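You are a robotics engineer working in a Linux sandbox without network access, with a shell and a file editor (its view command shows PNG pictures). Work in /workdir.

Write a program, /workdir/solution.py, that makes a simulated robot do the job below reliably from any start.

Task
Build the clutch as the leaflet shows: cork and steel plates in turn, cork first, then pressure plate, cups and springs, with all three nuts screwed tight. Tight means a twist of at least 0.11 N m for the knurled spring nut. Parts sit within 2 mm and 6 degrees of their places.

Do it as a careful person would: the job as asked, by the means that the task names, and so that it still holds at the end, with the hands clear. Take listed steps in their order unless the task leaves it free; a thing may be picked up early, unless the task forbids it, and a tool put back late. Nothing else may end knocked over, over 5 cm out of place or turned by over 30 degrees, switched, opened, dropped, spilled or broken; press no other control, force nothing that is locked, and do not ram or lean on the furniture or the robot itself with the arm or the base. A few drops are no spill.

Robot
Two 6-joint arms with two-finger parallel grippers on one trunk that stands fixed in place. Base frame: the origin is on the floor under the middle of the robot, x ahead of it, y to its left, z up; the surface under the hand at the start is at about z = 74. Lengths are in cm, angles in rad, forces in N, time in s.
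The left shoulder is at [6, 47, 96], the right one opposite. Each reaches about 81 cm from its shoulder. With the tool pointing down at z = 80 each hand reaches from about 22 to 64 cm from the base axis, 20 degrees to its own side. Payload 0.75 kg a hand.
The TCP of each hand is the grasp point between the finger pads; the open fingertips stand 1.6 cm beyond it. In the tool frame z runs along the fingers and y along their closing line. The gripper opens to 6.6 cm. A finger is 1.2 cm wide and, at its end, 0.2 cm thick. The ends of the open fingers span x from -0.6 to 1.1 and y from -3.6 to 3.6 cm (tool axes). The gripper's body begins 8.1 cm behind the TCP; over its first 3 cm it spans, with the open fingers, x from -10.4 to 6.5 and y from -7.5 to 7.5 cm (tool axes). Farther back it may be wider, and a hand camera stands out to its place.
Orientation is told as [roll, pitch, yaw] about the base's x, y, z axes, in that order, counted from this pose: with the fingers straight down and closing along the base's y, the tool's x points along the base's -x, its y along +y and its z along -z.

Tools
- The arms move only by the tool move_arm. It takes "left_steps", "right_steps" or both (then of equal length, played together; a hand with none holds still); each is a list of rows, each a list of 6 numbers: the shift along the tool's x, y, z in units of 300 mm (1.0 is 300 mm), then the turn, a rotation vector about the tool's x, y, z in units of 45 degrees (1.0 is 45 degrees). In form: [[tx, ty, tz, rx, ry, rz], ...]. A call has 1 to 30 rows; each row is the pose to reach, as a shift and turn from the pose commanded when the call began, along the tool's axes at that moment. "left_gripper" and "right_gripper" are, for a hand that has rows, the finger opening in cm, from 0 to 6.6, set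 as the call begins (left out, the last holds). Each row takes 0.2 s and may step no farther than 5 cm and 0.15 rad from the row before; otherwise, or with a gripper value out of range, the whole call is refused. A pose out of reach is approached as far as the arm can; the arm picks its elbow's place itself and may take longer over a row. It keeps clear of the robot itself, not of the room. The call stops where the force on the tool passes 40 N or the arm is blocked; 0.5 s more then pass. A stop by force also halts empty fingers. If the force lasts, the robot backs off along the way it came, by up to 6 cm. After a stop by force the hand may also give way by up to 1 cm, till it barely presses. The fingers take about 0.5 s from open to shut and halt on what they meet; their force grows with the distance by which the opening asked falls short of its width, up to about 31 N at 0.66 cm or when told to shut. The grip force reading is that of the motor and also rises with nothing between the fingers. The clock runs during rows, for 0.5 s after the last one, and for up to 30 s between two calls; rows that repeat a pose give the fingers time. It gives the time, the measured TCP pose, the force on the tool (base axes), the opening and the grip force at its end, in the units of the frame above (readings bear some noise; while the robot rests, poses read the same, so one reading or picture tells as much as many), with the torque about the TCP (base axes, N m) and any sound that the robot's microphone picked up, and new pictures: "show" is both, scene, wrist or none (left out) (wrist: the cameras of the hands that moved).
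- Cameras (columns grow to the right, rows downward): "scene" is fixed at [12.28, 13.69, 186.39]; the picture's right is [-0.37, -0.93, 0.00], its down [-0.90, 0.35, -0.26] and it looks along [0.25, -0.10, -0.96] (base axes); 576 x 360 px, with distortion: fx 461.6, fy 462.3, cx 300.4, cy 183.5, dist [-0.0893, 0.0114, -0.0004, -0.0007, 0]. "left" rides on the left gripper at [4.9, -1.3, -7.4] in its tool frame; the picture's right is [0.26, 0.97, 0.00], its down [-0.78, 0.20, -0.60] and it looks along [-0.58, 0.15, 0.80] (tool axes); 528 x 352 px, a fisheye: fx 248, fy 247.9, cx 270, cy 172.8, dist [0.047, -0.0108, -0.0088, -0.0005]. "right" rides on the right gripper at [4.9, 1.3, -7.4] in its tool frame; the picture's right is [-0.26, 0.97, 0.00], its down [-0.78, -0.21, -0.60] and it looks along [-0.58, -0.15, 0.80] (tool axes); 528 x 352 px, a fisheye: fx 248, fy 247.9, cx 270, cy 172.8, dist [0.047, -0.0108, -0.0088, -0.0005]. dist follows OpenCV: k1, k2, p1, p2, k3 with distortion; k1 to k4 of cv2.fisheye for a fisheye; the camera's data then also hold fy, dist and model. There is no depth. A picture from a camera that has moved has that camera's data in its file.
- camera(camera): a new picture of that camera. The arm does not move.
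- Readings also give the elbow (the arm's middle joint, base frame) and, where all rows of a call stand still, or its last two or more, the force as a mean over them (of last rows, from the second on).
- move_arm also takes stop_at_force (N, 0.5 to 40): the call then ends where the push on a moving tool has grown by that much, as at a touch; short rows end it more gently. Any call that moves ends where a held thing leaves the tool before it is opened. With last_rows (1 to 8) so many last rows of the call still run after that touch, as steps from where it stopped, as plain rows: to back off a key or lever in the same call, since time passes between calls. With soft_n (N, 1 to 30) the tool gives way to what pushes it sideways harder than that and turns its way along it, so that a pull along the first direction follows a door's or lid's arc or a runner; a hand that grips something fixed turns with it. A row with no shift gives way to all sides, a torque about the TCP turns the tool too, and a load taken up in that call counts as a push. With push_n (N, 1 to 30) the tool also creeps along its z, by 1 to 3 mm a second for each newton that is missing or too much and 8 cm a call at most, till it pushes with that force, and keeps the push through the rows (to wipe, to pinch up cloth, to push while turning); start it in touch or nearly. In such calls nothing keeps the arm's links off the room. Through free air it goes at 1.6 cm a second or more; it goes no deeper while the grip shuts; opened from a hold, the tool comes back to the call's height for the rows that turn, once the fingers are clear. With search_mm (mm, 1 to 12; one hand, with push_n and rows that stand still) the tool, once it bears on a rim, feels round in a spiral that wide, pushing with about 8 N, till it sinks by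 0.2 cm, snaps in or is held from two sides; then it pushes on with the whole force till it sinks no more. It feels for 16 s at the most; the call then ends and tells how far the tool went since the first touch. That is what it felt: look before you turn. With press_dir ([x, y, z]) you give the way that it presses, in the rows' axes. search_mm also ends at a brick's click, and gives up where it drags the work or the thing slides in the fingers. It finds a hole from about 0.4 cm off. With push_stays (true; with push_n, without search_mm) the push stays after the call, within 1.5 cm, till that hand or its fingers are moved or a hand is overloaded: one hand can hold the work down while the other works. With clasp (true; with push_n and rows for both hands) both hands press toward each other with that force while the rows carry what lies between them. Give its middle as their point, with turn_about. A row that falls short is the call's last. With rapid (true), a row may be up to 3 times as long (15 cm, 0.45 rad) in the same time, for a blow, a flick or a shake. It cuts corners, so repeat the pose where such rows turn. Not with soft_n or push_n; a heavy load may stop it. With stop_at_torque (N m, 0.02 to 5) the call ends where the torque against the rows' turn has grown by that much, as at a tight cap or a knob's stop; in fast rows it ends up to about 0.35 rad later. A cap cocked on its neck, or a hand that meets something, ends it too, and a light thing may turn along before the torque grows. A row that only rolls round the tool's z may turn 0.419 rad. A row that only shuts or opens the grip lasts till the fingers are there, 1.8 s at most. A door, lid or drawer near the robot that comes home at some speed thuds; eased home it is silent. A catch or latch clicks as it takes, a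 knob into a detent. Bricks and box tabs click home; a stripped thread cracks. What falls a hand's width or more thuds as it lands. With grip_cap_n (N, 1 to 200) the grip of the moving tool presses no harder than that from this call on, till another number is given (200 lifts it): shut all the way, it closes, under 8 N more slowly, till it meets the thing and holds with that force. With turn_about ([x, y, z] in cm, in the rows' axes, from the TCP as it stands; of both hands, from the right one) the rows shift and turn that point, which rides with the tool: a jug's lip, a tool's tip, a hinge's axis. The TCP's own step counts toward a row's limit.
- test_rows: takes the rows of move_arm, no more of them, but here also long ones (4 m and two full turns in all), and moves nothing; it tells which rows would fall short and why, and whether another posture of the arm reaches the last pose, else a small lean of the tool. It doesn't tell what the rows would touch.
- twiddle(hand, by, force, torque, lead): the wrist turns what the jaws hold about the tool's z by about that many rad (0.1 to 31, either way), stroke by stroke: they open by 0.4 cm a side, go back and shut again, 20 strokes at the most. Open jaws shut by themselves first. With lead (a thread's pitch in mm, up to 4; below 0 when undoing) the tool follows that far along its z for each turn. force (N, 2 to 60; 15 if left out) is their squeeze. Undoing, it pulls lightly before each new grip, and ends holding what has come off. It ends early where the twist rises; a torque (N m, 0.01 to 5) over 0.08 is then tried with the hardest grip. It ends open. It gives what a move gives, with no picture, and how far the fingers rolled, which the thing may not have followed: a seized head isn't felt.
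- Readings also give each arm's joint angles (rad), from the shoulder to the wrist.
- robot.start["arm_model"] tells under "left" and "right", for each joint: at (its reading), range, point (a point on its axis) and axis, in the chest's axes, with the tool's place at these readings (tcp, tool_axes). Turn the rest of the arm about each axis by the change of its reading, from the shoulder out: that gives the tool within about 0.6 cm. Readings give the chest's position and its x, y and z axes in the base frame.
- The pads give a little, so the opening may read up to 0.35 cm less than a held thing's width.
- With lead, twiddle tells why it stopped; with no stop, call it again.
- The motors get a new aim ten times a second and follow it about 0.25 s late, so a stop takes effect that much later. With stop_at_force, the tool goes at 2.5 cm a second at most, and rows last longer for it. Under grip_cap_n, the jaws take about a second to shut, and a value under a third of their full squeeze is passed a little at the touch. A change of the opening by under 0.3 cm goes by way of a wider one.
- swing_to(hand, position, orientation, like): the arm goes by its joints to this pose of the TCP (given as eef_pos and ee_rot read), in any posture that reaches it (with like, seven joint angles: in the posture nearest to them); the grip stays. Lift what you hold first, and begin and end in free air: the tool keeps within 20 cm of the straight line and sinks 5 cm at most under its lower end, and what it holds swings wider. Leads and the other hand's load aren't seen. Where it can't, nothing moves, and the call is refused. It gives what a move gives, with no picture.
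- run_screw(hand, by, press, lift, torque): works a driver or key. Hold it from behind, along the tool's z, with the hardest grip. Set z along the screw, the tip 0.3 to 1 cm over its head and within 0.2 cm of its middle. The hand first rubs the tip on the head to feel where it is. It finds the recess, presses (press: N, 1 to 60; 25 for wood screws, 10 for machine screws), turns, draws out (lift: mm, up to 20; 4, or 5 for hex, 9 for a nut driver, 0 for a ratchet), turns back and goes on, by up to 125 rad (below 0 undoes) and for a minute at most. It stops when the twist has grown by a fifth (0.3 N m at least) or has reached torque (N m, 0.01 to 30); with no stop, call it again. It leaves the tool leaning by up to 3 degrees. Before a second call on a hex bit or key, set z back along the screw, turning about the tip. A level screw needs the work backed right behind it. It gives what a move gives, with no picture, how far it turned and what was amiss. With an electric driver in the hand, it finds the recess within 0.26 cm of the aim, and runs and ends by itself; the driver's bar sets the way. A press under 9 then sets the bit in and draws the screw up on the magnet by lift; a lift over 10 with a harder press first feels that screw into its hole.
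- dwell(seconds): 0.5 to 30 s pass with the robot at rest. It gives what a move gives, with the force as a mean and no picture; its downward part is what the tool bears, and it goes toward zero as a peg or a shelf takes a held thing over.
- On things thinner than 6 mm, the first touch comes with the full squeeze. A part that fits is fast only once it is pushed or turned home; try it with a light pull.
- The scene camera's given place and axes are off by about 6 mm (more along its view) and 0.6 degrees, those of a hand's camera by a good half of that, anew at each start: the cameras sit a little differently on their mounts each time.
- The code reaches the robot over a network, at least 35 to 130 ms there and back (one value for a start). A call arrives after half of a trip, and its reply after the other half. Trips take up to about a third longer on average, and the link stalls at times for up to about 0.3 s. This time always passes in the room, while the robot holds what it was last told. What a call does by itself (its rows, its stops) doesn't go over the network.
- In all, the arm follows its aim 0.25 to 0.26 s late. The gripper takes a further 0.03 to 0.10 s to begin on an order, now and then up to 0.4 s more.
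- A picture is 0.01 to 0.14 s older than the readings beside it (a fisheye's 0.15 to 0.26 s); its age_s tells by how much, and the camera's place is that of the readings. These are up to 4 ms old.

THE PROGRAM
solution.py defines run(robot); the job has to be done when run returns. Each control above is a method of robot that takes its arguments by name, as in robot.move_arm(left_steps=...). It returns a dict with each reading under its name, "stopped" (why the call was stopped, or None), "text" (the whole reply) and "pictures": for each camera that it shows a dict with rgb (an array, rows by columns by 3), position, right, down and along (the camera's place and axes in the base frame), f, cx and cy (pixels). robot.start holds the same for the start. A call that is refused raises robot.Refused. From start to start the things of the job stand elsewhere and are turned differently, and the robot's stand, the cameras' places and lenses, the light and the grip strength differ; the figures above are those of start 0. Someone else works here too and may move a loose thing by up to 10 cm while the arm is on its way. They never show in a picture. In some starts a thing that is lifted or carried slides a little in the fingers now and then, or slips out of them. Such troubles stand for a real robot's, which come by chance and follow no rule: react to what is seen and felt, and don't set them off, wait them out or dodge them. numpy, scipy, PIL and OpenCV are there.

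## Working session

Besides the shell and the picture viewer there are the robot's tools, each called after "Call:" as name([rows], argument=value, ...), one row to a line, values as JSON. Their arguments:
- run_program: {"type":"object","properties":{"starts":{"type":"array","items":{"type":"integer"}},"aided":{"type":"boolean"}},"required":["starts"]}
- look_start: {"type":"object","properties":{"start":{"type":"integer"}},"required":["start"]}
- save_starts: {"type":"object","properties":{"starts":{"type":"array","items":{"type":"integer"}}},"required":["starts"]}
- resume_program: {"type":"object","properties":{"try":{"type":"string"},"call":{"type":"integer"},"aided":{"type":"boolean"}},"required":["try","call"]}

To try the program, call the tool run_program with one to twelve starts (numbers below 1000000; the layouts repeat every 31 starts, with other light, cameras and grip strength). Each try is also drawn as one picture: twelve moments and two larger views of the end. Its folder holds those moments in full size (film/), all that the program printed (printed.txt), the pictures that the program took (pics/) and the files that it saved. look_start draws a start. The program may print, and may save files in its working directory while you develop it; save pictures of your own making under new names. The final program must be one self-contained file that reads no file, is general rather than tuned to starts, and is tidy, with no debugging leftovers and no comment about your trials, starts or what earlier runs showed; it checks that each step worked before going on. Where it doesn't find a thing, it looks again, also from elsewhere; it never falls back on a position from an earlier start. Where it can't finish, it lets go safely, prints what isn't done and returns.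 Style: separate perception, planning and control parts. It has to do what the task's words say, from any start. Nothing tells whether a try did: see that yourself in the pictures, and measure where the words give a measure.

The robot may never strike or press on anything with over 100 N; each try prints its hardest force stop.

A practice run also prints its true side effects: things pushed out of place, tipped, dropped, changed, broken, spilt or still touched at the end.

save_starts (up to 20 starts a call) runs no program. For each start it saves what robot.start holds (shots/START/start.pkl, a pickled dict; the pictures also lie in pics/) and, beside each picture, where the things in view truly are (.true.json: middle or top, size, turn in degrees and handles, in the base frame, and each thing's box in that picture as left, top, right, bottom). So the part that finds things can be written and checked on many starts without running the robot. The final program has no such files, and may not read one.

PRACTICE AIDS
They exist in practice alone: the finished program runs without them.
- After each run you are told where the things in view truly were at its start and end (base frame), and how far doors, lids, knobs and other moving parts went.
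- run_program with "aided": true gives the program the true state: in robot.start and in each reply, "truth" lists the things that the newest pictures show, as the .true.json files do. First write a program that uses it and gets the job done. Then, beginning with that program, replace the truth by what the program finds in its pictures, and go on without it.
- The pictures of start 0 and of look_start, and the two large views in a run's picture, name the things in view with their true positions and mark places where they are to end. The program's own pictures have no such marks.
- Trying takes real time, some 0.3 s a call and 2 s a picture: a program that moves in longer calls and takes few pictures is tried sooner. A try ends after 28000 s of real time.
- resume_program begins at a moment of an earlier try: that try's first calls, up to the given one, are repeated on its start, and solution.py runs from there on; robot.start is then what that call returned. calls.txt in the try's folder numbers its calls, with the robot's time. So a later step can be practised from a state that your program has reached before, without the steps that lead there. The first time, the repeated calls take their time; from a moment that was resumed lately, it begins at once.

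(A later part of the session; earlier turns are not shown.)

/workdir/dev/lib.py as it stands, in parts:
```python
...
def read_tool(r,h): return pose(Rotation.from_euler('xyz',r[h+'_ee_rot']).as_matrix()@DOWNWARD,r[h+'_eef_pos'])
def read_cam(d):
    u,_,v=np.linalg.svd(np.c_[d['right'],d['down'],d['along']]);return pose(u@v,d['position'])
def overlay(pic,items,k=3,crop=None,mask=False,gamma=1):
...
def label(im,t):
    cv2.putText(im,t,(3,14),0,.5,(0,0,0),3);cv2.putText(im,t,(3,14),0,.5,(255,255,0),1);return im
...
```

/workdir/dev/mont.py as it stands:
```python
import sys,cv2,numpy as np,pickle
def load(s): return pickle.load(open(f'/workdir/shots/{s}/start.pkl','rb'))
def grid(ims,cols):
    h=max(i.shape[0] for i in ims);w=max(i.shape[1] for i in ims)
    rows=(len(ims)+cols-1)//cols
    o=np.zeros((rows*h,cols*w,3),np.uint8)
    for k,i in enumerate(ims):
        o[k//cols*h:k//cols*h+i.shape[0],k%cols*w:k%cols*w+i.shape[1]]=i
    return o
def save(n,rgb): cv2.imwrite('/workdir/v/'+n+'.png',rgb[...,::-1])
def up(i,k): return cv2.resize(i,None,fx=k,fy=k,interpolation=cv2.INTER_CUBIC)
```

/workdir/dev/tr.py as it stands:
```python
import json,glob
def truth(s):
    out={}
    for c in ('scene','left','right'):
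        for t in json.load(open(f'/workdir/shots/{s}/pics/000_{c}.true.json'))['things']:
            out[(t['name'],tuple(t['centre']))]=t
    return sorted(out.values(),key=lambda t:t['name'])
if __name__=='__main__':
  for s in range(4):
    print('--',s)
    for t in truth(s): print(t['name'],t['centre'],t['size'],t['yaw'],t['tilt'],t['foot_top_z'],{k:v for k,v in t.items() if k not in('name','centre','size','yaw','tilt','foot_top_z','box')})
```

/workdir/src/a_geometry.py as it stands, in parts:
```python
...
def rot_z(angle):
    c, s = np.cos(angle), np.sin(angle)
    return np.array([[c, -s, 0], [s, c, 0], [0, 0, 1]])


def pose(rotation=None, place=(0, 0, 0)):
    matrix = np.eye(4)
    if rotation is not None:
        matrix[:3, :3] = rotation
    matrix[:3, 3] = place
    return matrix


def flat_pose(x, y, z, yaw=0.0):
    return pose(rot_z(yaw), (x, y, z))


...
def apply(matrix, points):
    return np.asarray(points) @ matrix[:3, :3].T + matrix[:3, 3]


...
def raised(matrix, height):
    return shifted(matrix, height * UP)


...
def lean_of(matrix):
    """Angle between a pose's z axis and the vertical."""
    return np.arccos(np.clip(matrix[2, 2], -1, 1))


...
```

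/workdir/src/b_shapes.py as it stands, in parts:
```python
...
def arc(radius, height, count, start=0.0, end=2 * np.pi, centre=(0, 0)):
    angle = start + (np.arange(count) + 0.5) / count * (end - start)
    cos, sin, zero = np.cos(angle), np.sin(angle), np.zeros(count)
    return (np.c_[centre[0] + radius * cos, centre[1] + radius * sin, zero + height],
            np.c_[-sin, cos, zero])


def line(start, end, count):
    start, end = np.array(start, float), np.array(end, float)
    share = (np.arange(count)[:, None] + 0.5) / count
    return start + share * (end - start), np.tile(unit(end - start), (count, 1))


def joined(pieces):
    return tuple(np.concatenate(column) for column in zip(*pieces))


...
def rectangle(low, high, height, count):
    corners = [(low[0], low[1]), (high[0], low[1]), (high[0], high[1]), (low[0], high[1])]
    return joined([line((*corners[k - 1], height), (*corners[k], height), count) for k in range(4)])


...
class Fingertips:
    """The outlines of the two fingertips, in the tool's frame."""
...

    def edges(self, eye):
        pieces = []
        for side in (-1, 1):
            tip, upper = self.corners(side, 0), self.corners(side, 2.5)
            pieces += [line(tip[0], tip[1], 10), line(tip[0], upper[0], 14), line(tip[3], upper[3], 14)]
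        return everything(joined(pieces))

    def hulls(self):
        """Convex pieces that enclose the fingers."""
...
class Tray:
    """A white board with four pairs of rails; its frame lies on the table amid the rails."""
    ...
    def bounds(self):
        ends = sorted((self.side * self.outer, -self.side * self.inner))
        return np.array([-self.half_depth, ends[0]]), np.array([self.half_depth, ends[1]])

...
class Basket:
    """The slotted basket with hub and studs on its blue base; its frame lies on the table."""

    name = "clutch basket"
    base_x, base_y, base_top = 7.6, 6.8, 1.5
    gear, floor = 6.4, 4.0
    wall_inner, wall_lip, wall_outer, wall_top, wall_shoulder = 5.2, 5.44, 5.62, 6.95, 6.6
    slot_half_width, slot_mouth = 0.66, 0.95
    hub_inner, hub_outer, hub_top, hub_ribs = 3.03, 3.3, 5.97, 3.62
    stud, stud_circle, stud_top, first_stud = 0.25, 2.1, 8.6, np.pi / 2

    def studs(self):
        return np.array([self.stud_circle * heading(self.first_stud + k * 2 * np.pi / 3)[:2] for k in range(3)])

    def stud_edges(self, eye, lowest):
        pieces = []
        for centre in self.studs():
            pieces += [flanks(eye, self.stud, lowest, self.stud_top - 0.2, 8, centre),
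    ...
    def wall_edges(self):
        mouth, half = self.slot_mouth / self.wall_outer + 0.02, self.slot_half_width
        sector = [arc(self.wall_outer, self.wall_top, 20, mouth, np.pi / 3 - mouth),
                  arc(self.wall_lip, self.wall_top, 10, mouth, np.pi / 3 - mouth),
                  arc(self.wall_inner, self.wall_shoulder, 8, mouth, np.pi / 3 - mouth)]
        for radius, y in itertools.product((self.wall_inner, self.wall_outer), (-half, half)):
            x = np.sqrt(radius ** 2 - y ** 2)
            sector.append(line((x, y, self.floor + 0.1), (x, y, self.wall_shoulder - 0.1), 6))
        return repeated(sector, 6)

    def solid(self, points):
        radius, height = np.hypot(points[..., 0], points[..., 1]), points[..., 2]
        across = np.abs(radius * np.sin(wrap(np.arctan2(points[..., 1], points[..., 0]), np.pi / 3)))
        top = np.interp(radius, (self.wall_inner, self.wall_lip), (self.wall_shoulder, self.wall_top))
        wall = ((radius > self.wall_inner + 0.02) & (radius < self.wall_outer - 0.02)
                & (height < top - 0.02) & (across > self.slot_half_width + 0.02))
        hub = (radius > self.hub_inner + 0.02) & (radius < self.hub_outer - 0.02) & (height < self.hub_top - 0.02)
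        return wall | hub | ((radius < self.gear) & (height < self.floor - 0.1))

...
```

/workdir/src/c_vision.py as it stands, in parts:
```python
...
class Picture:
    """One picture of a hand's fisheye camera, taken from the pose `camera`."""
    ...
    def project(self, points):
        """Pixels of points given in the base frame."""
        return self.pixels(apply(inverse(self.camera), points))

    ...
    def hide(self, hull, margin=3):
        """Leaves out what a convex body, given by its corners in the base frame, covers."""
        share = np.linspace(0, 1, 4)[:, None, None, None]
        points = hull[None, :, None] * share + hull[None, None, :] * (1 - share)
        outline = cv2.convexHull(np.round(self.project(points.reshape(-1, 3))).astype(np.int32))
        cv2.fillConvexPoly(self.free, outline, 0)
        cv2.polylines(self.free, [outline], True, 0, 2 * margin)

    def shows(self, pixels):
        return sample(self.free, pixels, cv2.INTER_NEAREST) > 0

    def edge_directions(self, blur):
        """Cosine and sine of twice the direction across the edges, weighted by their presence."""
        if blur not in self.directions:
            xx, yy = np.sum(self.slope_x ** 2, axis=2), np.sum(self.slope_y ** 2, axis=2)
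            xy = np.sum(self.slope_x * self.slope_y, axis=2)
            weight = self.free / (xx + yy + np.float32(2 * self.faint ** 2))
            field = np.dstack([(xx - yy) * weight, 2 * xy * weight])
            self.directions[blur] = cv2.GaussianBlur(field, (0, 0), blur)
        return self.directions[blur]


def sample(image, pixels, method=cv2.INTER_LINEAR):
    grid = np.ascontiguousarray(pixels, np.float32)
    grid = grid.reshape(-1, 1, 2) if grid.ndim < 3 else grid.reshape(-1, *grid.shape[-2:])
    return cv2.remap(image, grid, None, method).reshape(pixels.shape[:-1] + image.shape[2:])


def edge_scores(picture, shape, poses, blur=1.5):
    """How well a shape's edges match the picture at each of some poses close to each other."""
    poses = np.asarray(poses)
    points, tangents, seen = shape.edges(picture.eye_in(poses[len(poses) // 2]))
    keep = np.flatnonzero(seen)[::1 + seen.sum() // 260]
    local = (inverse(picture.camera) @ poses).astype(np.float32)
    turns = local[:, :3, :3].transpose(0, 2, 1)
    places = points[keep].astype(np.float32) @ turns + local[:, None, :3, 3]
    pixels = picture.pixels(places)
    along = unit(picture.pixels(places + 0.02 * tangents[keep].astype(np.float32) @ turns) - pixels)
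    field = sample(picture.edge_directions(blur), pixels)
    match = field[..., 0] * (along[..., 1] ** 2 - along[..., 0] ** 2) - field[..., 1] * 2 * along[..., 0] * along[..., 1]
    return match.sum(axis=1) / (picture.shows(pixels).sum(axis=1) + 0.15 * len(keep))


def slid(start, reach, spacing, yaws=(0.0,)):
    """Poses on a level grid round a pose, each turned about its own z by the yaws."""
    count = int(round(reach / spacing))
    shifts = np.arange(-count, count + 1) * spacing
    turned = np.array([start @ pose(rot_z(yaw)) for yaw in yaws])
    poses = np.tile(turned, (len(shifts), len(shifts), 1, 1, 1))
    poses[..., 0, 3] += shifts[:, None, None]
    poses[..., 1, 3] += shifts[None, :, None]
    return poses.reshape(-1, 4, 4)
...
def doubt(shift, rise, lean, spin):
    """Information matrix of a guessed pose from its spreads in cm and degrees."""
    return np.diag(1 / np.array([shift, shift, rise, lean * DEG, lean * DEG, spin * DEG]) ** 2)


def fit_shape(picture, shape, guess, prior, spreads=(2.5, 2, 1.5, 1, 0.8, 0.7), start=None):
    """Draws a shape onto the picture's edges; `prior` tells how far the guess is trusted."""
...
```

View /workdir/v/a.png

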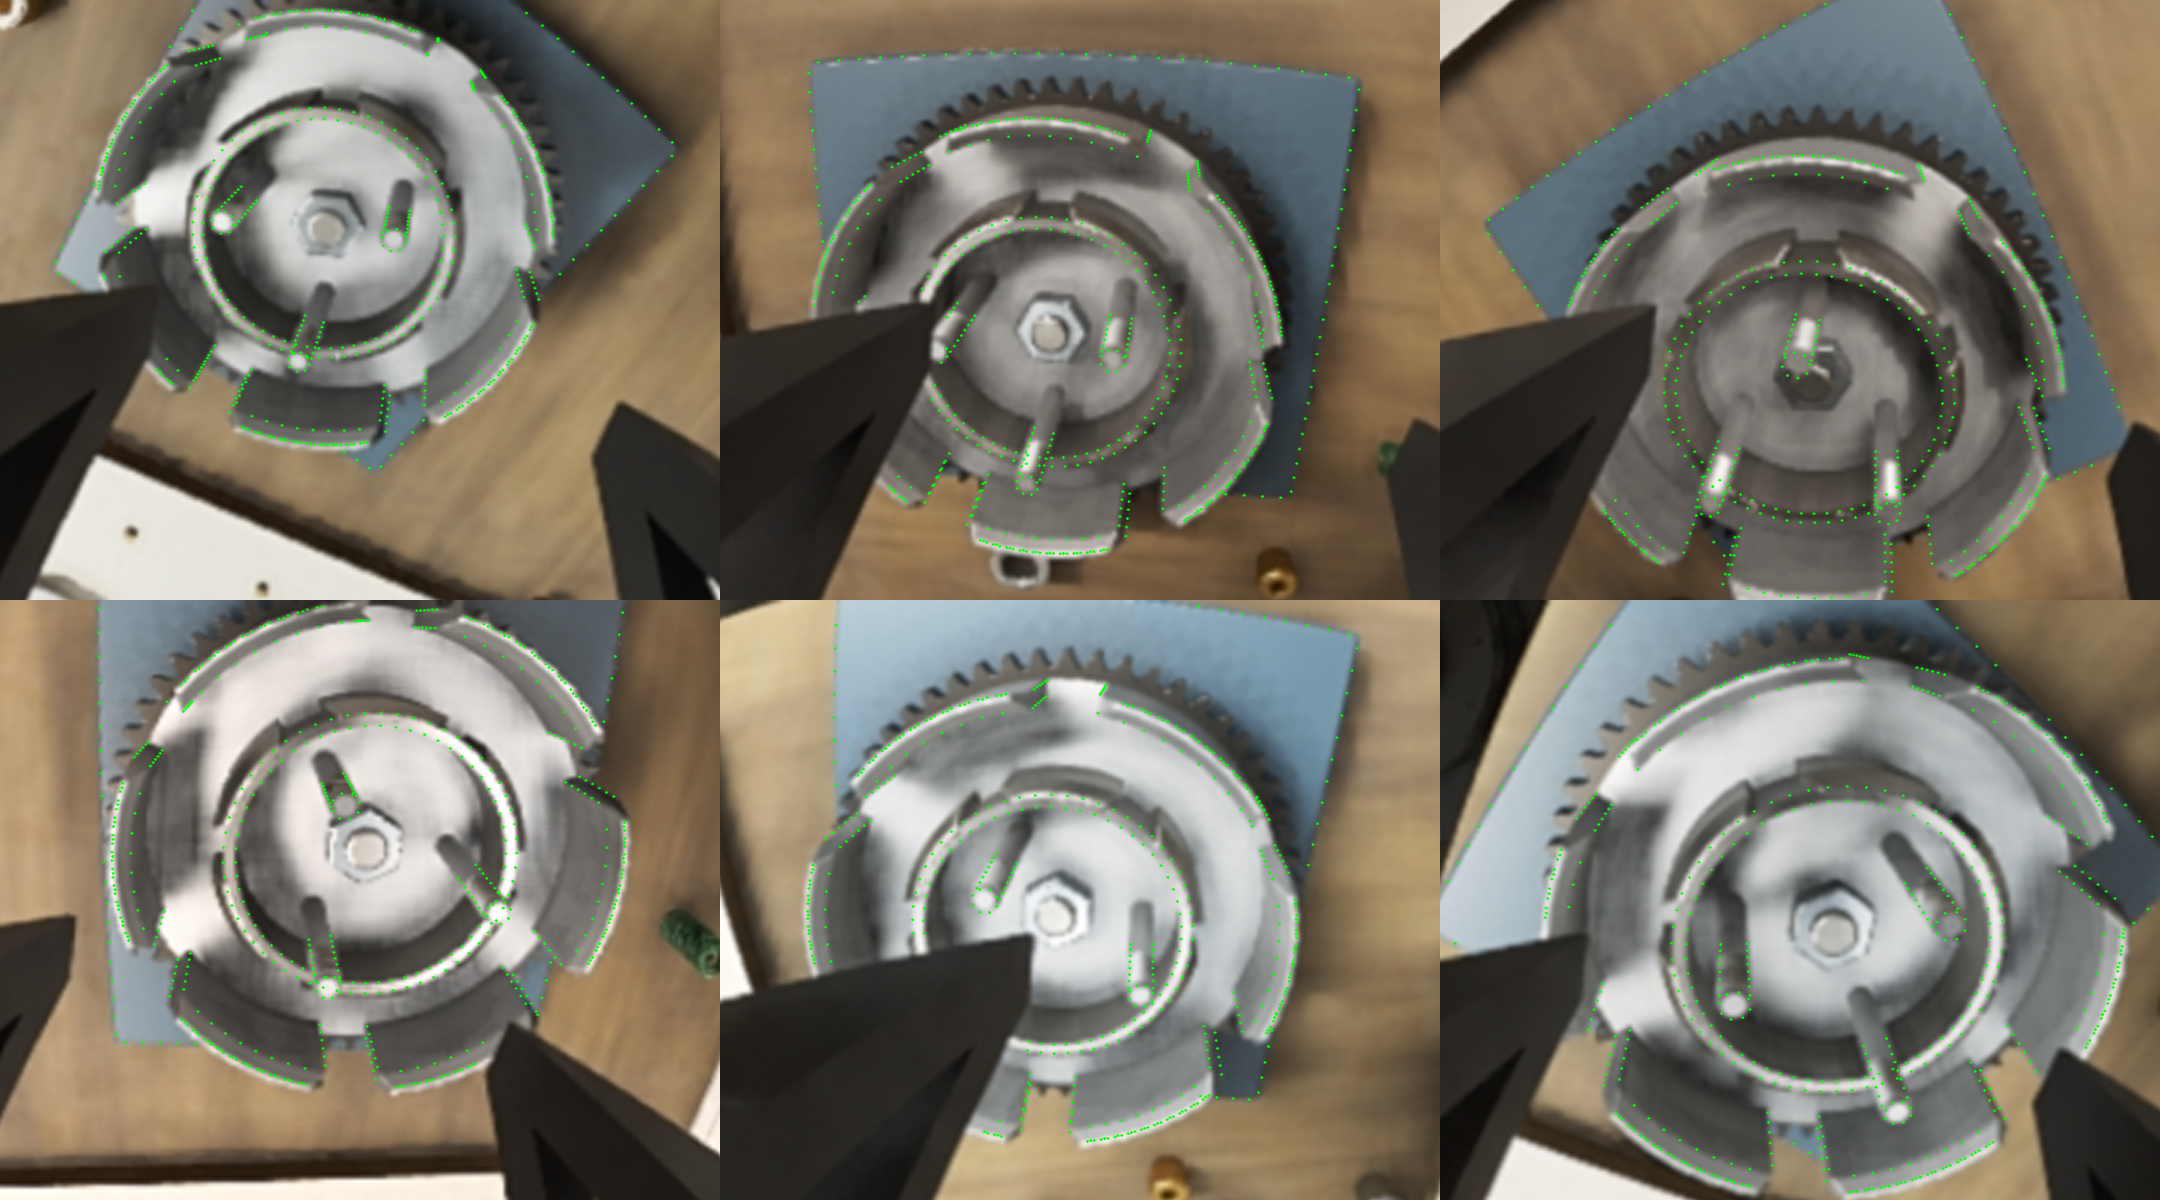

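```bash
cd /workdir; python3 - <<'E'
s=open('src/b_shapes.py').read()
s=s.replace('''    wall_inner, wall_lip, wall_outer, wall_top, wall_shoulder = 5.2, 5.44, 5.62, 6.95, 6.6''','''    wall_inner, wall_outer, wall_top, wall_shoulder = 5.21, 5.6, 6.73, 6.6''')
s=s.replace('''                  arc(self.wall_lip, self.wall_top, 10, mouth, np.pi / 3 - mouth),
''','')
s=s.replace("(self.wall_inner, self.wall_lip), (self","(self.wall_inner, self.wall_outer), (self")
s=s.replace("3.03, 3.3, 5.97, 3.62","3.03, 3.3, 5.95, 3.62").replace("0.25, 2.1, 8.6, np.pi / 2","0.25, 2.11, 8.6, np.pi / 2")
open('src/b_shapes.py','w').write(s)
E
cd dev; cat > t2.py <<'E'
from lib import *
from tr import truth
ims=[]
for s in range(0,34,3):
    S=load(s);d=S['pictures']['left'];pic=Picture(d,read_cam(d))
    xs=np.arange(95,15,-.25);ys=np.arange(80,-60,-.25)
    X,Y=np.meshgrid(xs,ys,indexing='ij');u=pic.project(np.stack([X,Y,0*X+75.4],-1))
    im=sample(d['rgb'],u)
    ims.append(im)
save('a',grid(ims,3))
for s in range(31):
    T=truth(s);b=[t for t in T if t['name']=='clutch basket'][0];C=np.array([t['centre'] for t in T if t['name']=='cork plate'])
    St=np.array([t['centre'] for t in T if t['name']=='steel plate'])
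    print(s,b['centre'][:2],b['yaw'],C.mean(0)[:2],St.mean(0)[:2],[(t['name'][-3:],t['tilt']) for t in T if t['tilt']])
E
python3 t2.py
```

```text
0 [50.5, 8.6] -88.0 [44.57 40.55] [ 40.53 -23.8 ] [('nut', 90), ('ate', 10)]
1 [51.7, 13.0] -88.0 [48.5 44.6] [ 46.57 -23.5 ] [('ate', 2)]
2 [42.3, 9.1] 81.0 [45.65 42.45] [ 42.43 -25.97] [('ate', 8), ('ate', 8)]
3 [52.0, 2.9] -89.0 [51.  34.1] [ 45.7  -29.53] []
4 [47.0, 24.1] 108.0 [46.4 58.7] [ 42.9  -11.73] [('ate', 7), ('ate', 7)]
5 [44.9, 9.3] -172.0 [45.25 39.6 ] [ 41.23 -23.9 ] [('ate', 9), ('cup', 82)]
6 [46.5, 19.0] -90.0 [44.7  53.33] [ 41.63 -15.2 ] [('ing', 90)]
7 [52.8, 13.7] 27.0 [58.5 44.6] [ 56.23 -18.9 ] [('nut', 90), ('ate', 9)]
8 [52.8, 3.3] -93.0 [49.6  35.72] [ 45.87 -33.33] [('ate', 9)]
9 [51.2, 24.5] -91.0 [50.3 56.3] [ 44.07 -10.  ] [('ing', 90), ('ate', 2)]
10 [47.6, -10.2] -91.0 [43.85 24.65] [ 41.23 -43.9 ] [('ate', 9)]
11 [46.8, 19.3] -89.0 [45.1 48.9] [ 41.77 -16.43] []
12 [47.3, 18.4] -99.0 [43.5 49.6] [ 41.57 -16.9 ] [('ate', 1)]
13 [42.3, 9.2] -89.0 [42.17 43.3 ] [ 41.2  -23.87] [('ate', 2)]
14 [58.6, 13.5] -91.0 [52.6 49.5] [ 51.23 -18.9 ] [('ate', 9), ('ate', 7)]
15 [44.4, 4.0] 18.0 [43.5 34.6] [ 40.   -30.53] [('ate', 1)]
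16 [51.5, 14.0] -90.0 [48.5 44.6] [ 45.4  -21.57] [('ate', 9)]
17 [55.4, -0.5] -93.0 [53.5 29.6] [ 52.1  -35.33] [('cup', 82)]
18 [51.5, 24.0] -90.0 [50.1  56.25] [ 44.13 -10.43] [('ate', 11)]
19 [45.3, -1.1] -91.0 [44.35 33.7 ] [ 41.6 -36.3] [('ate', 1)]
20 [38.0, 4.2] 172.0 [49.9 33.7] [ 46.23 -28.9 ] [('ate', 12)]
21 [55.0, 28.9] -98.0 [53.2  62.12] [50.87 -6.07] [('nut', 90)]
22 [38.4, 12.9] -10.0 [49.5 45.5] [ 43.23 -20.17] [('ate', 9)]
23 [52.6, 15.2] -86.0 [50.35 46.52] [ 48.4  -19.47] []
24 [50.7, 17.8] -89.0 [42.4  51.45] [ 41.23 -13.9 ] []
25 [53.8, 24.4] -96.0 [45.15 56.25] [ 48.27 -12.83] [('ing', 90)]
26 [45.9, 20.2] -90.0 [41.6  49.45] [ 42.27 -13.23] []
27 [53.9, 3.5] -90.0 [49.58 36.05] [ 46.17 -28.63] [('ate', 9), ('cup', 82)]
28 [39.7, 19.8] 175.0 [42.  50.1] [ 41.23 -13.9 ] []
29 [54.9, 3.9] -79.0 [48.5 34.6] [ 46.73 -31.1 ] []
30 [50.4, 13.2] -88.0 [49.1 48.3] [ 46.97 -22.33] [('ing', 90), ('ate', 10)]
```

View /workdir/v/a.png

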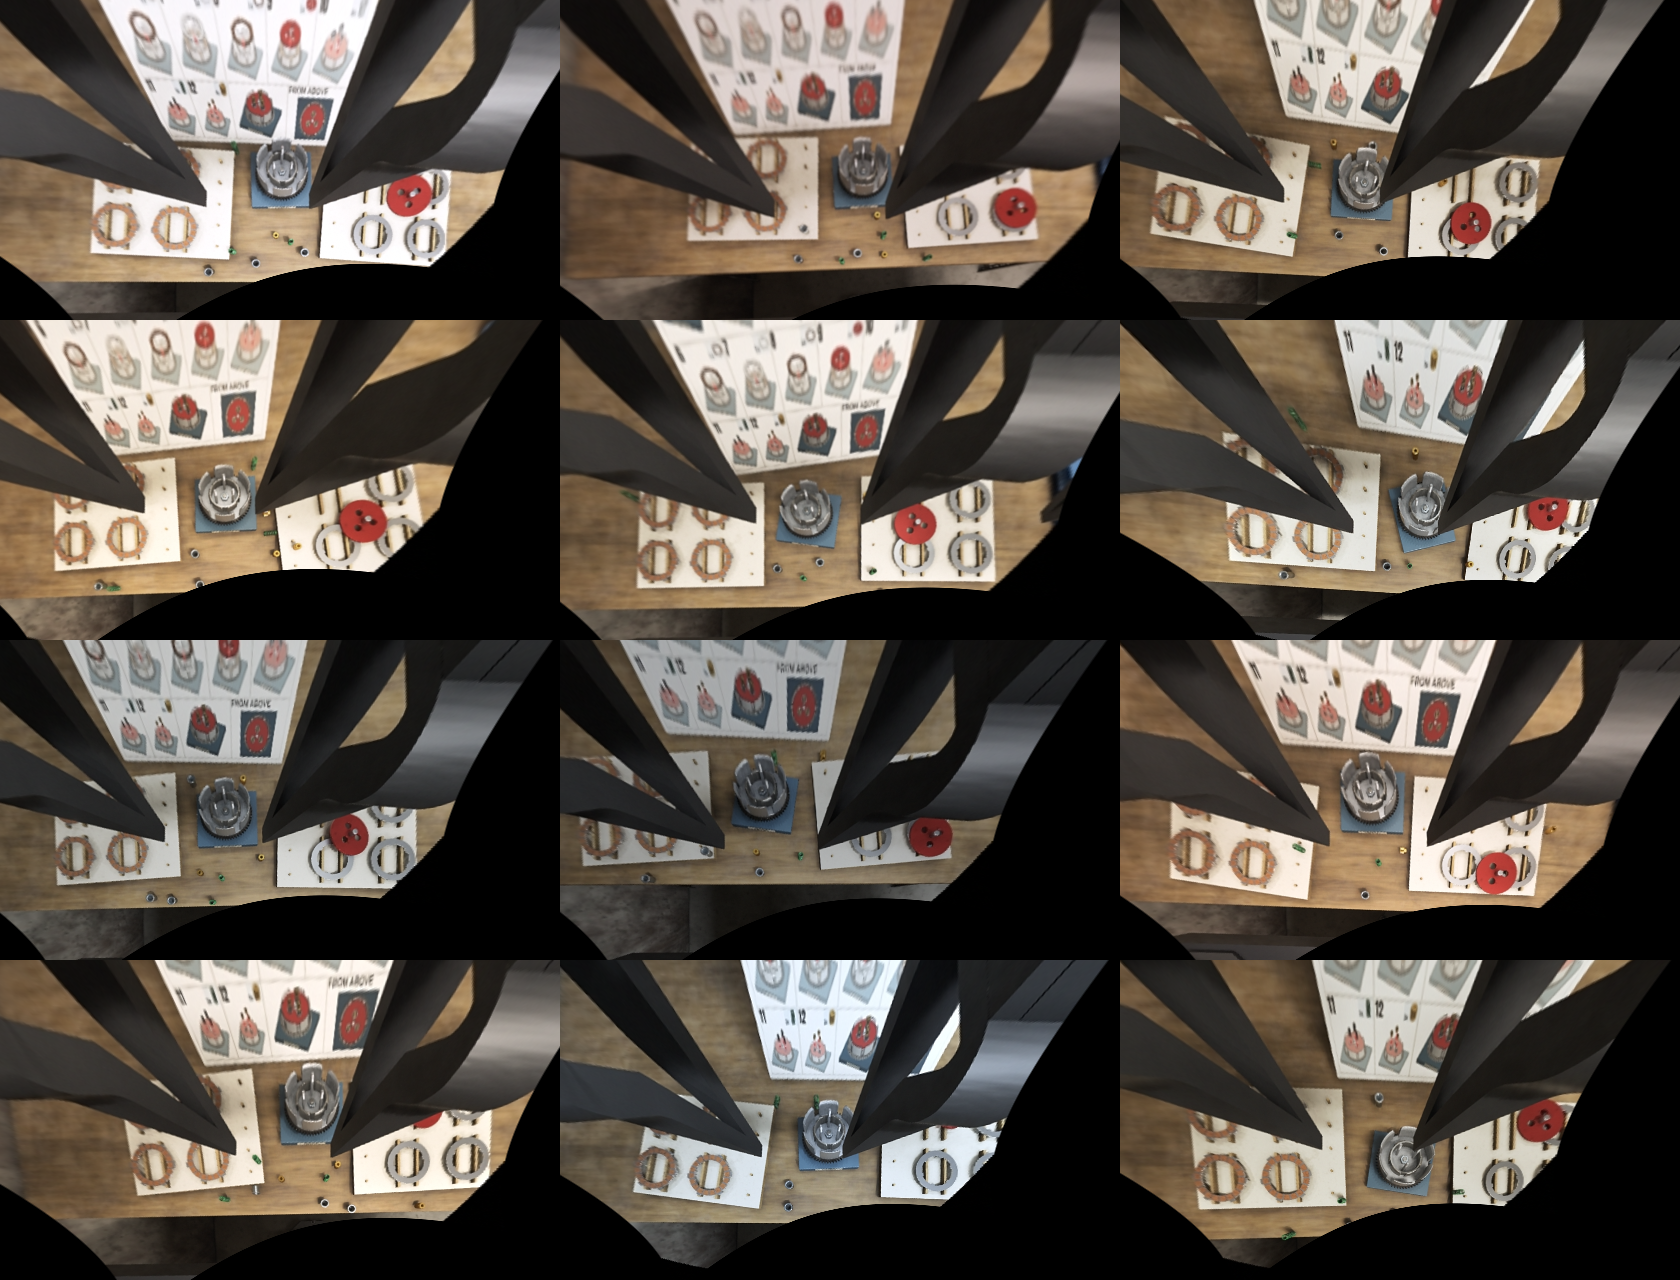

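```bash
cd /workdir; python3 - <<'E'
s=open('src/c_vision.py').read()
old=s[s.index('    def edge_directions(self, blur):'):s.index('def sample(')]
new='''    def edge_directions(self, blur):
        if blur not in self.directions:
            self.directions[blur] = edge_directions(self.slope_x, self.slope_y, self.free, self.faint, blur)
        return self.directions[blur]


class LevelView:
    """A patch of a picture laid out on a level plane: rows run along x, columns along y."""

    def __init__(self, picture, centre, reach, pitch):
        count = int(reach / pitch)
        steps = np.arange(-count, count + 1, dtype=np.float32) * pitch
        self.points = np.stack(np.broadcast_arrays(
            centre[0] + steps[:, None], centre[1] + steps[None, :], np.float32(centre[2])), -1).astype(np.float32)
        pixels = picture.project(self.points)
        self.pitch, self.faint = pitch, picture.faint
        self.free = picture.shows(pixels).astype(np.float32)
        shrink = pitch * picture.focal[0] / np.linalg.norm(picture.camera[:3, 3] - centre)
        self.colour = sample(cv2.GaussianBlur(picture.colour, (0, 0), 0.3 * shrink + 0.1), pixels)

    def matches(self, outline, yaws, blur, count):
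        """The poses at which a flat line drawing best matches the picture's edges."""
        field = edge_directions(cv2.Scharr(self.colour, -1, 0, 1, scale=1 / 32),
                                cv2.Scharr(self.colour, -1, 1, 0, scale=1 / 32),
                                self.free, self.faint, blur / self.pitch)
        layers = [np.ascontiguousarray(field[..., 0]), np.ascontiguousarray(field[..., 1]), self.free]
        scores = []
        for yaw in yaws:
            points, tangents = (rows @ rot_z(yaw).T for rows in outline)
            cells = np.round(points[:, :2] / self.pitch).astype(int)
            half = np.abs(cells).max(axis=0)
            stencil = np.zeros((3, *(2 * half + 1)), np.float32)
            x, y = tangents[:, 0], tangents[:, 1]
            for layer, values in zip(stencil, (y * y - x * x, -2 * x * y, 1)):
                np.add.at(layer, tuple((cells + half).T), values)
            even, odd, shown = (cv2.filter2D(layer, -1, kernel, borderType=cv2.BORDER_CONSTANT)
                                for layer, kernel in zip(layers, stencil))
            scores.append((even + odd) / (shown + 0.4 * len(points)))
        best, which = np.max(scores, axis=0), np.argmax(scores, axis=0)
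        size = 2 * int(max(2 * blur, 0.6) / self.pitch) + 1
        peaks = np.argwhere(best >= cv2.dilate(best, np.ones((size, size), np.uint8)))
        peaks = peaks[np.argsort(-best[tuple(peaks.T)])][:count]
        return [(best[i, j], flat_pose(*self.points[i, j], yaws[which[i, j]])) for i, j in peaks]


def edge_directions(slope_x, slope_y, free, faint, blur):
    """Cosine and sine of twice the direction across the edges, weighted by their presence."""
    xx, yy, xy = (np.einsum("ijk,ijk->ij", a, b) for a, b in (
        (slope_x, slope_x), (slope_y, slope_y), (slope_x, slope_y)))
    weight = free / (xx + yy + np.float32(2 * faint ** 2))
    return cv2.GaussianBlur(np.dstack([(xx - yy) * weight, 2 * xy * weight]), (0, 0), blur)


'''
s=s.replace(old,new)
s+='''def find_fingertips(picture, tool, gap):
    """Fits the fingertips near where the tool is thought to be."""
    shape, shifts = Fingertips(gap), np.arange(-0.8, 0.81, 0.1)
    poses = tool @ np.array([pose(None, shift) for shift in itertools.product(shifts, shifts, shifts[2::3])])
    return fit_shape(picture, shape, tool, doubt(0.3, 0.3, 0.35, 0.35),
                     start=poses[np.argmax(edge_scores(picture, shape, poses, 2))])


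'''
open('src/c_vision.py','w').write(s)
s=open('src/b_shapes.py').read()
s=s.replace('''    def edges(self, eye):
        pieces = [rectangle(*self.bounds(), self.top, 50)]''','''    def outline(self):
        rails = [line((x - 3, y, 0), (x + 3, y, 0), 8) for x, y in self.rails()]
        return joined([rectangle(*self.bounds(), 0, 50)] + rails)

    def edges(self, eye):
        pieces = [rectangle(*self.bounds(), self.top, 50)]''')
open('src/b_shapes.py','w').write(s)
E
cd dev; cat >> lib.py <<'E'
def start_pic(S,h):
    d=S['pictures'][h];pic=Picture(d,read_cam(d));f=find_fingertips(pic,read_tool(S,h),S[h+'_finger_gap'])
    for hull in Fingertips(S[h+'_finger_gap']).hulls(): pic.hide(apply(f.pose,hull))
    return pic
E
cat > t3.py <<'E'
from lib import *
from tr import truth
import time
ims=[]
for s in range(0,34):
  S=load(s)
  for h,side in (('left',1),('right',-1)):
    pic=start_pic(S,h);t=time.time()
    sh=Tray(side);V=LevelView(pic,np.array([48,10+32*side,75.4]),45,.4)
    M=V.matches(sh.outline(),np.radians(np.arange(-16,17,4)),.7,3)
    t1=time.time()
    F=[fit_shape(pic,sh,raised(p,-1.4),doubt(2,2,4,3),(8,6,5,4,3,2,1.5,1,.8)) for sc,p in M]
    k=int(np.argmax([f.support*f.count/(f.count+100) for f in F]))
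    print(s,h,k,' '.join('%.2f/%.2f/%d'%(m[0],f.support,f.count) for m,f in zip(M,F)),F[k].pose[:3,3],'%.1f'%(lean_of(F[k].pose)/DEG))
    ims.append(label(overlay(pic,[(sh,F[k].pose)],1),'%d %.2f'%(s,F[k].support))[:230])
print(t1-t,time.time()-t1)
save('a',grid(ims[:24],4))
E
python3 t3.py
```

```text
0 left 1 0.35/0.78/191 0.25/0.78/191 0.23/0.45/233 [44.67 41.74 74.78] 1.8
0 right 0 0.40/0.75/236 0.26/0.40/222 0.25/0.44/232 [ 42.59 -21.33  73.53] 0.8
1 left 1 0.39/0.76/204 0.27/0.76/204 0.21/0.40/280 [46.07 45.62 73.81] 2.0
1 right 1 0.39/0.73/222 0.28/0.73/222 0.26/0.36/229 [ 50.66 -22.33  73.85] 2.0
2 left 1 0.26/0.79/165 0.24/0.79/165 0.22/0.42/214 [46.06 43.76 75.77] 3.9
2 right 0 0.40/0.71/259 0.26/0.37/249 0.26/0.45/190 [ 44.05 -27.11  74.46] 4.8
3 left 0 0.38/0.71/196 0.28/0.71/196 0.24/0.34/248 [48.74 35.52 72.82] 2.5
3 right 0 0.40/0.72/240 0.27/0.71/240 0.26/0.40/215 [ 47.68 -26.86  73.79] 1.1
4 left 0 0.37/0.73/233 0.24/0.33/218 0.22/0.58/79 [44.83 58.56 73.43] 2.8
4 right 0 0.41/0.75/226 0.29/0.34/217 0.28/0.45/231 [ 44.69 -10.43  73.94] 1.0
5 left 0 0.36/0.80/212 0.25/0.44/214 0.22/0.19/220 [45.78 38.75 73.3 ] 0.8
5 right 0 0.37/0.73/230 0.28/0.73/230 0.26/0.50/133 [ 44.92 -22.26  74.49] 3.0
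6 left 1 0.28/0.79/187 0.22/0.79/187 0.21/0.53/158 [47.53 53.85 75.75] 2.8
6 right 0 0.38/0.75/241 0.26/0.52/219 0.23/0.36/229 [ 42.83 -11.77  74.37] 2.5
7 left 0 0.31/0.79/148 0.29/0.41/280 0.25/0.26/220 [55.55 45.3  72.04] 3.7
7 right 0 0.32/0.72/225 0.27/0.56/135 0.23/0.37/84 [ 57.93 -18.7   72.41] 3.1
8 left 0 0.36/0.76/194 0.29/0.76/194 0.24/0.46/213 [48.7  37.78 74.65] 2.8
8 right 0 0.41/0.84/225 0.30/0.40/201 0.26/0.40/206 [ 46.99 -30.56  73.49] 3.0
9 left 0 0.34/0.76/200 0.22/0.38/235 0.22/0.37/280 [46.79 55.42 72.55] 4.0
9 right 0 0.40/0.77/231 0.24/0.28/210 0.24/0.41/213 [45.68 -8.58 73.23] 1.2
10 left 0 0.37/0.79/210 0.24/0.38/223 0.24/0.36/229 [45.62 23.2  74.85] 2.0
10 right 0 0.38/0.73/220 0.28/0.40/211 0.20/0.81/41 [ 44.33 -41.73  73.9 ] 1.3
11 left 0 0.32/0.81/204 0.20/0.60/103 0.19/0.49/120 [43.26 49.39 72.72] 2.4
11 right 0 0.40/0.70/225 0.26/0.27/203 0.25/0.35/217 [ 44.22 -13.91  73.95] 1.7
12 left 0 0.31/0.59/208 0.22/0.35/232 0.21/0.42/223 [41.82 47.72 74.32] 4.7
12 right 0 0.37/0.75/233 0.28/0.38/208 0.25/0.36/219 [ 42.53 -15.2   73.87] 1.7
13 left 0 0.38/0.77/220 0.25/0.41/234 0.23/0.36/224 [41.05 43.78 73.53] 1.5
13 right 1 0.37/0.75/229 0.26/0.75/229 0.24/0.51/194 [ 45.41 -22.64  74.53] 3.7
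14 left 0 0.39/0.80/184 0.26/0.25/274 0.26/0.34/211 [53.77 48.72 73.88] 0.4
14 right 0 0.37/0.70/221 0.25/0.40/228 0.24/0.29/195 [ 52.45 -17.77  74.22] 1.2
15 left 0 0.30/0.82/194 0.23/0.36/221 0.22/0.29/258 [47.25 35.01 76.27] 5.7
15 right 0 0.36/0.75/237 0.23/0.34/224 0.22/0.38/235 [ 43.34 -30.9   75.24] 4.0
16 left 0 0.36/0.76/174 0.27/0.75/174 0.26/0.35/280 [47.98 45.84 74.44] 1.2
16 right 0 0.39/0.72/243 0.22/0.42/256 0.21/0.23/227 [ 45.99 -16.34  74.24] 3.2
17 left 0 0.34/0.75/184 0.24/0.43/280 0.24/0.41/140 [54.82 31.09 75.04] 2.8
17 right 0 0.39/0.68/247 0.24/0.35/237 0.24/0.68/247 [ 53.65 -32.15  73.79] 1.5
18 left 0 0.32/0.78/189 0.24/0.37/268 0.23/0.36/259 [48.32 55.61 72.35] 2.5
18 right 0 0.38/0.70/237 0.25/0.70/237 0.25/0.42/233 [48.39 -8.69 74.36] 3.3
19 left 0 0.37/0.81/204 0.21/0.38/224 0.21/0.25/223 [43.35 33.96 74.18] 1.0
19 right 0 0.31/0.80/220 0.21/0.28/280 0.20/0.28/232 [ 44.71 -35.65  75.63] 4.3
20 left 1 0.34/0.81/192 0.24/0.81/192 0.21/0.41/272 [48.19 35.58 74.41] 2.2
20 right 0 0.39/0.73/250 0.27/0.68/251 0.26/0.43/236 [ 48.52 -27.29  74.96] 1.8
21 left 0 0.33/0.76/141 0.29/0.65/144 0.26/0.46/280 [52.98 62.11 73.77] 0.0
21 right 0 0.38/0.76/222 0.25/0.47/221 0.24/0.35/160 [52.92 -4.32 74.31] 0.3
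22 left 0 0.28/0.76/222 0.25/0.27/228 0.20/0.42/244 [48.83 40.23 70.49] 8.4
22 right 0 0.38/0.74/214 0.26/0.42/231 0.24/0.39/230 [ 45.17 -16.98  74.33] 1.4
23 left 0 0.38/0.73/192 0.28/0.47/208 0.27/0.43/269 [50.47 46.1  74.05] 1.5
23 right 0 0.40/0.69/227 0.28/0.45/229 0.26/0.44/218 [ 50.5  -17.59  73.76] 1.3
24 left 0 0.29/0.78/159 0.22/0.37/276 0.20/0.34/254 [46.74 50.82 75.49] 5.4
24 right 0 0.40/0.76/225 0.23/0.53/158 0.22/0.55/163 [ 43.76 -11.38  73.85] 1.3
25 left 0 0.33/0.74/163 0.32/0.50/280 0.22/0.35/253 [47.73 56.32 74.43] 1.7
25 right 0 0.40/0.74/233 0.25/0.45/241 0.23/0.45/226 [ 50.97 -10.08  74.71] 1.0
26 left 0 0.34/0.81/205 0.20/0.55/212 0.20/0.27/280 [42.6  50.06 75.12] 1.9
26 right 0 0.33/0.75/231 0.24/0.48/173 0.22/0.47/174 [ 42.82 -12.1   73.24] 3.6
27 left 0 0.35/0.81/190 0.23/0.46/216 0.23/0.38/167 [51.16 34.89 74.1 ] 3.8
27 right 0 0.32/0.76/157 0.23/0.53/75 0.22/0.26/200 [ 48.49 -25.17  74.58] 2.9
28 left 0 0.37/0.75/242 0.27/0.75/242 0.23/0.31/278 [40.17 51.65 74.37] 3.0
28 right 0 0.38/0.70/228 0.32/0.51/242 0.26/0.39/236 [ 44.95 -13.04  74.12] 3.8
29 left 0 0.33/0.81/207 0.21/0.35/215 0.20/0.35/240 [45.91 34.25 72.72] 2.9
29 right 0 0.38/0.69/235 0.28/0.53/154 0.26/0.69/235 [ 50.54 -29.78  74.62] 3.9
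30 left 0 0.34/0.82/186 0.22/0.32/234 0.21/0.35/203 [48.85 48.29 72.87] 2.1
30 right 0 0.36/0.63/231 0.27/0.52/154 0.26/0.39/233 [ 48.29 -19.86  73.32] 1.9
31 left 0 0.33/0.76/206 0.22/0.46/182 0.21/0.27/280 [45.2  41.73 74.71] 2.1
31 right 0 0.35/0.74/204 0.25/0.36/217 0.21/0.39/199 [ 43.1  -21.06  73.77] 0.9
32 left 0 0.36/0.74/206 0.23/0.24/251 0.21/0.53/88 [47.25 45.11 73.23] 1.4
32 right 0 0.34/0.71/223 0.24/0.49/192 0.24/0.32/218 [ 49.87 -22.33  74.96] 2.3
33 left 0 0.27/0.84/200 0.25/0.35/222 0.22/0.21/230 [46.81 43.27 76.45] 4.1
33 right 0 0.35/0.74/202 0.25/0.44/167 0.24/0.25/220 [ 44.64 -26.33  73.76] 4.8
0.20016217231750488 0.26500725746154785
```

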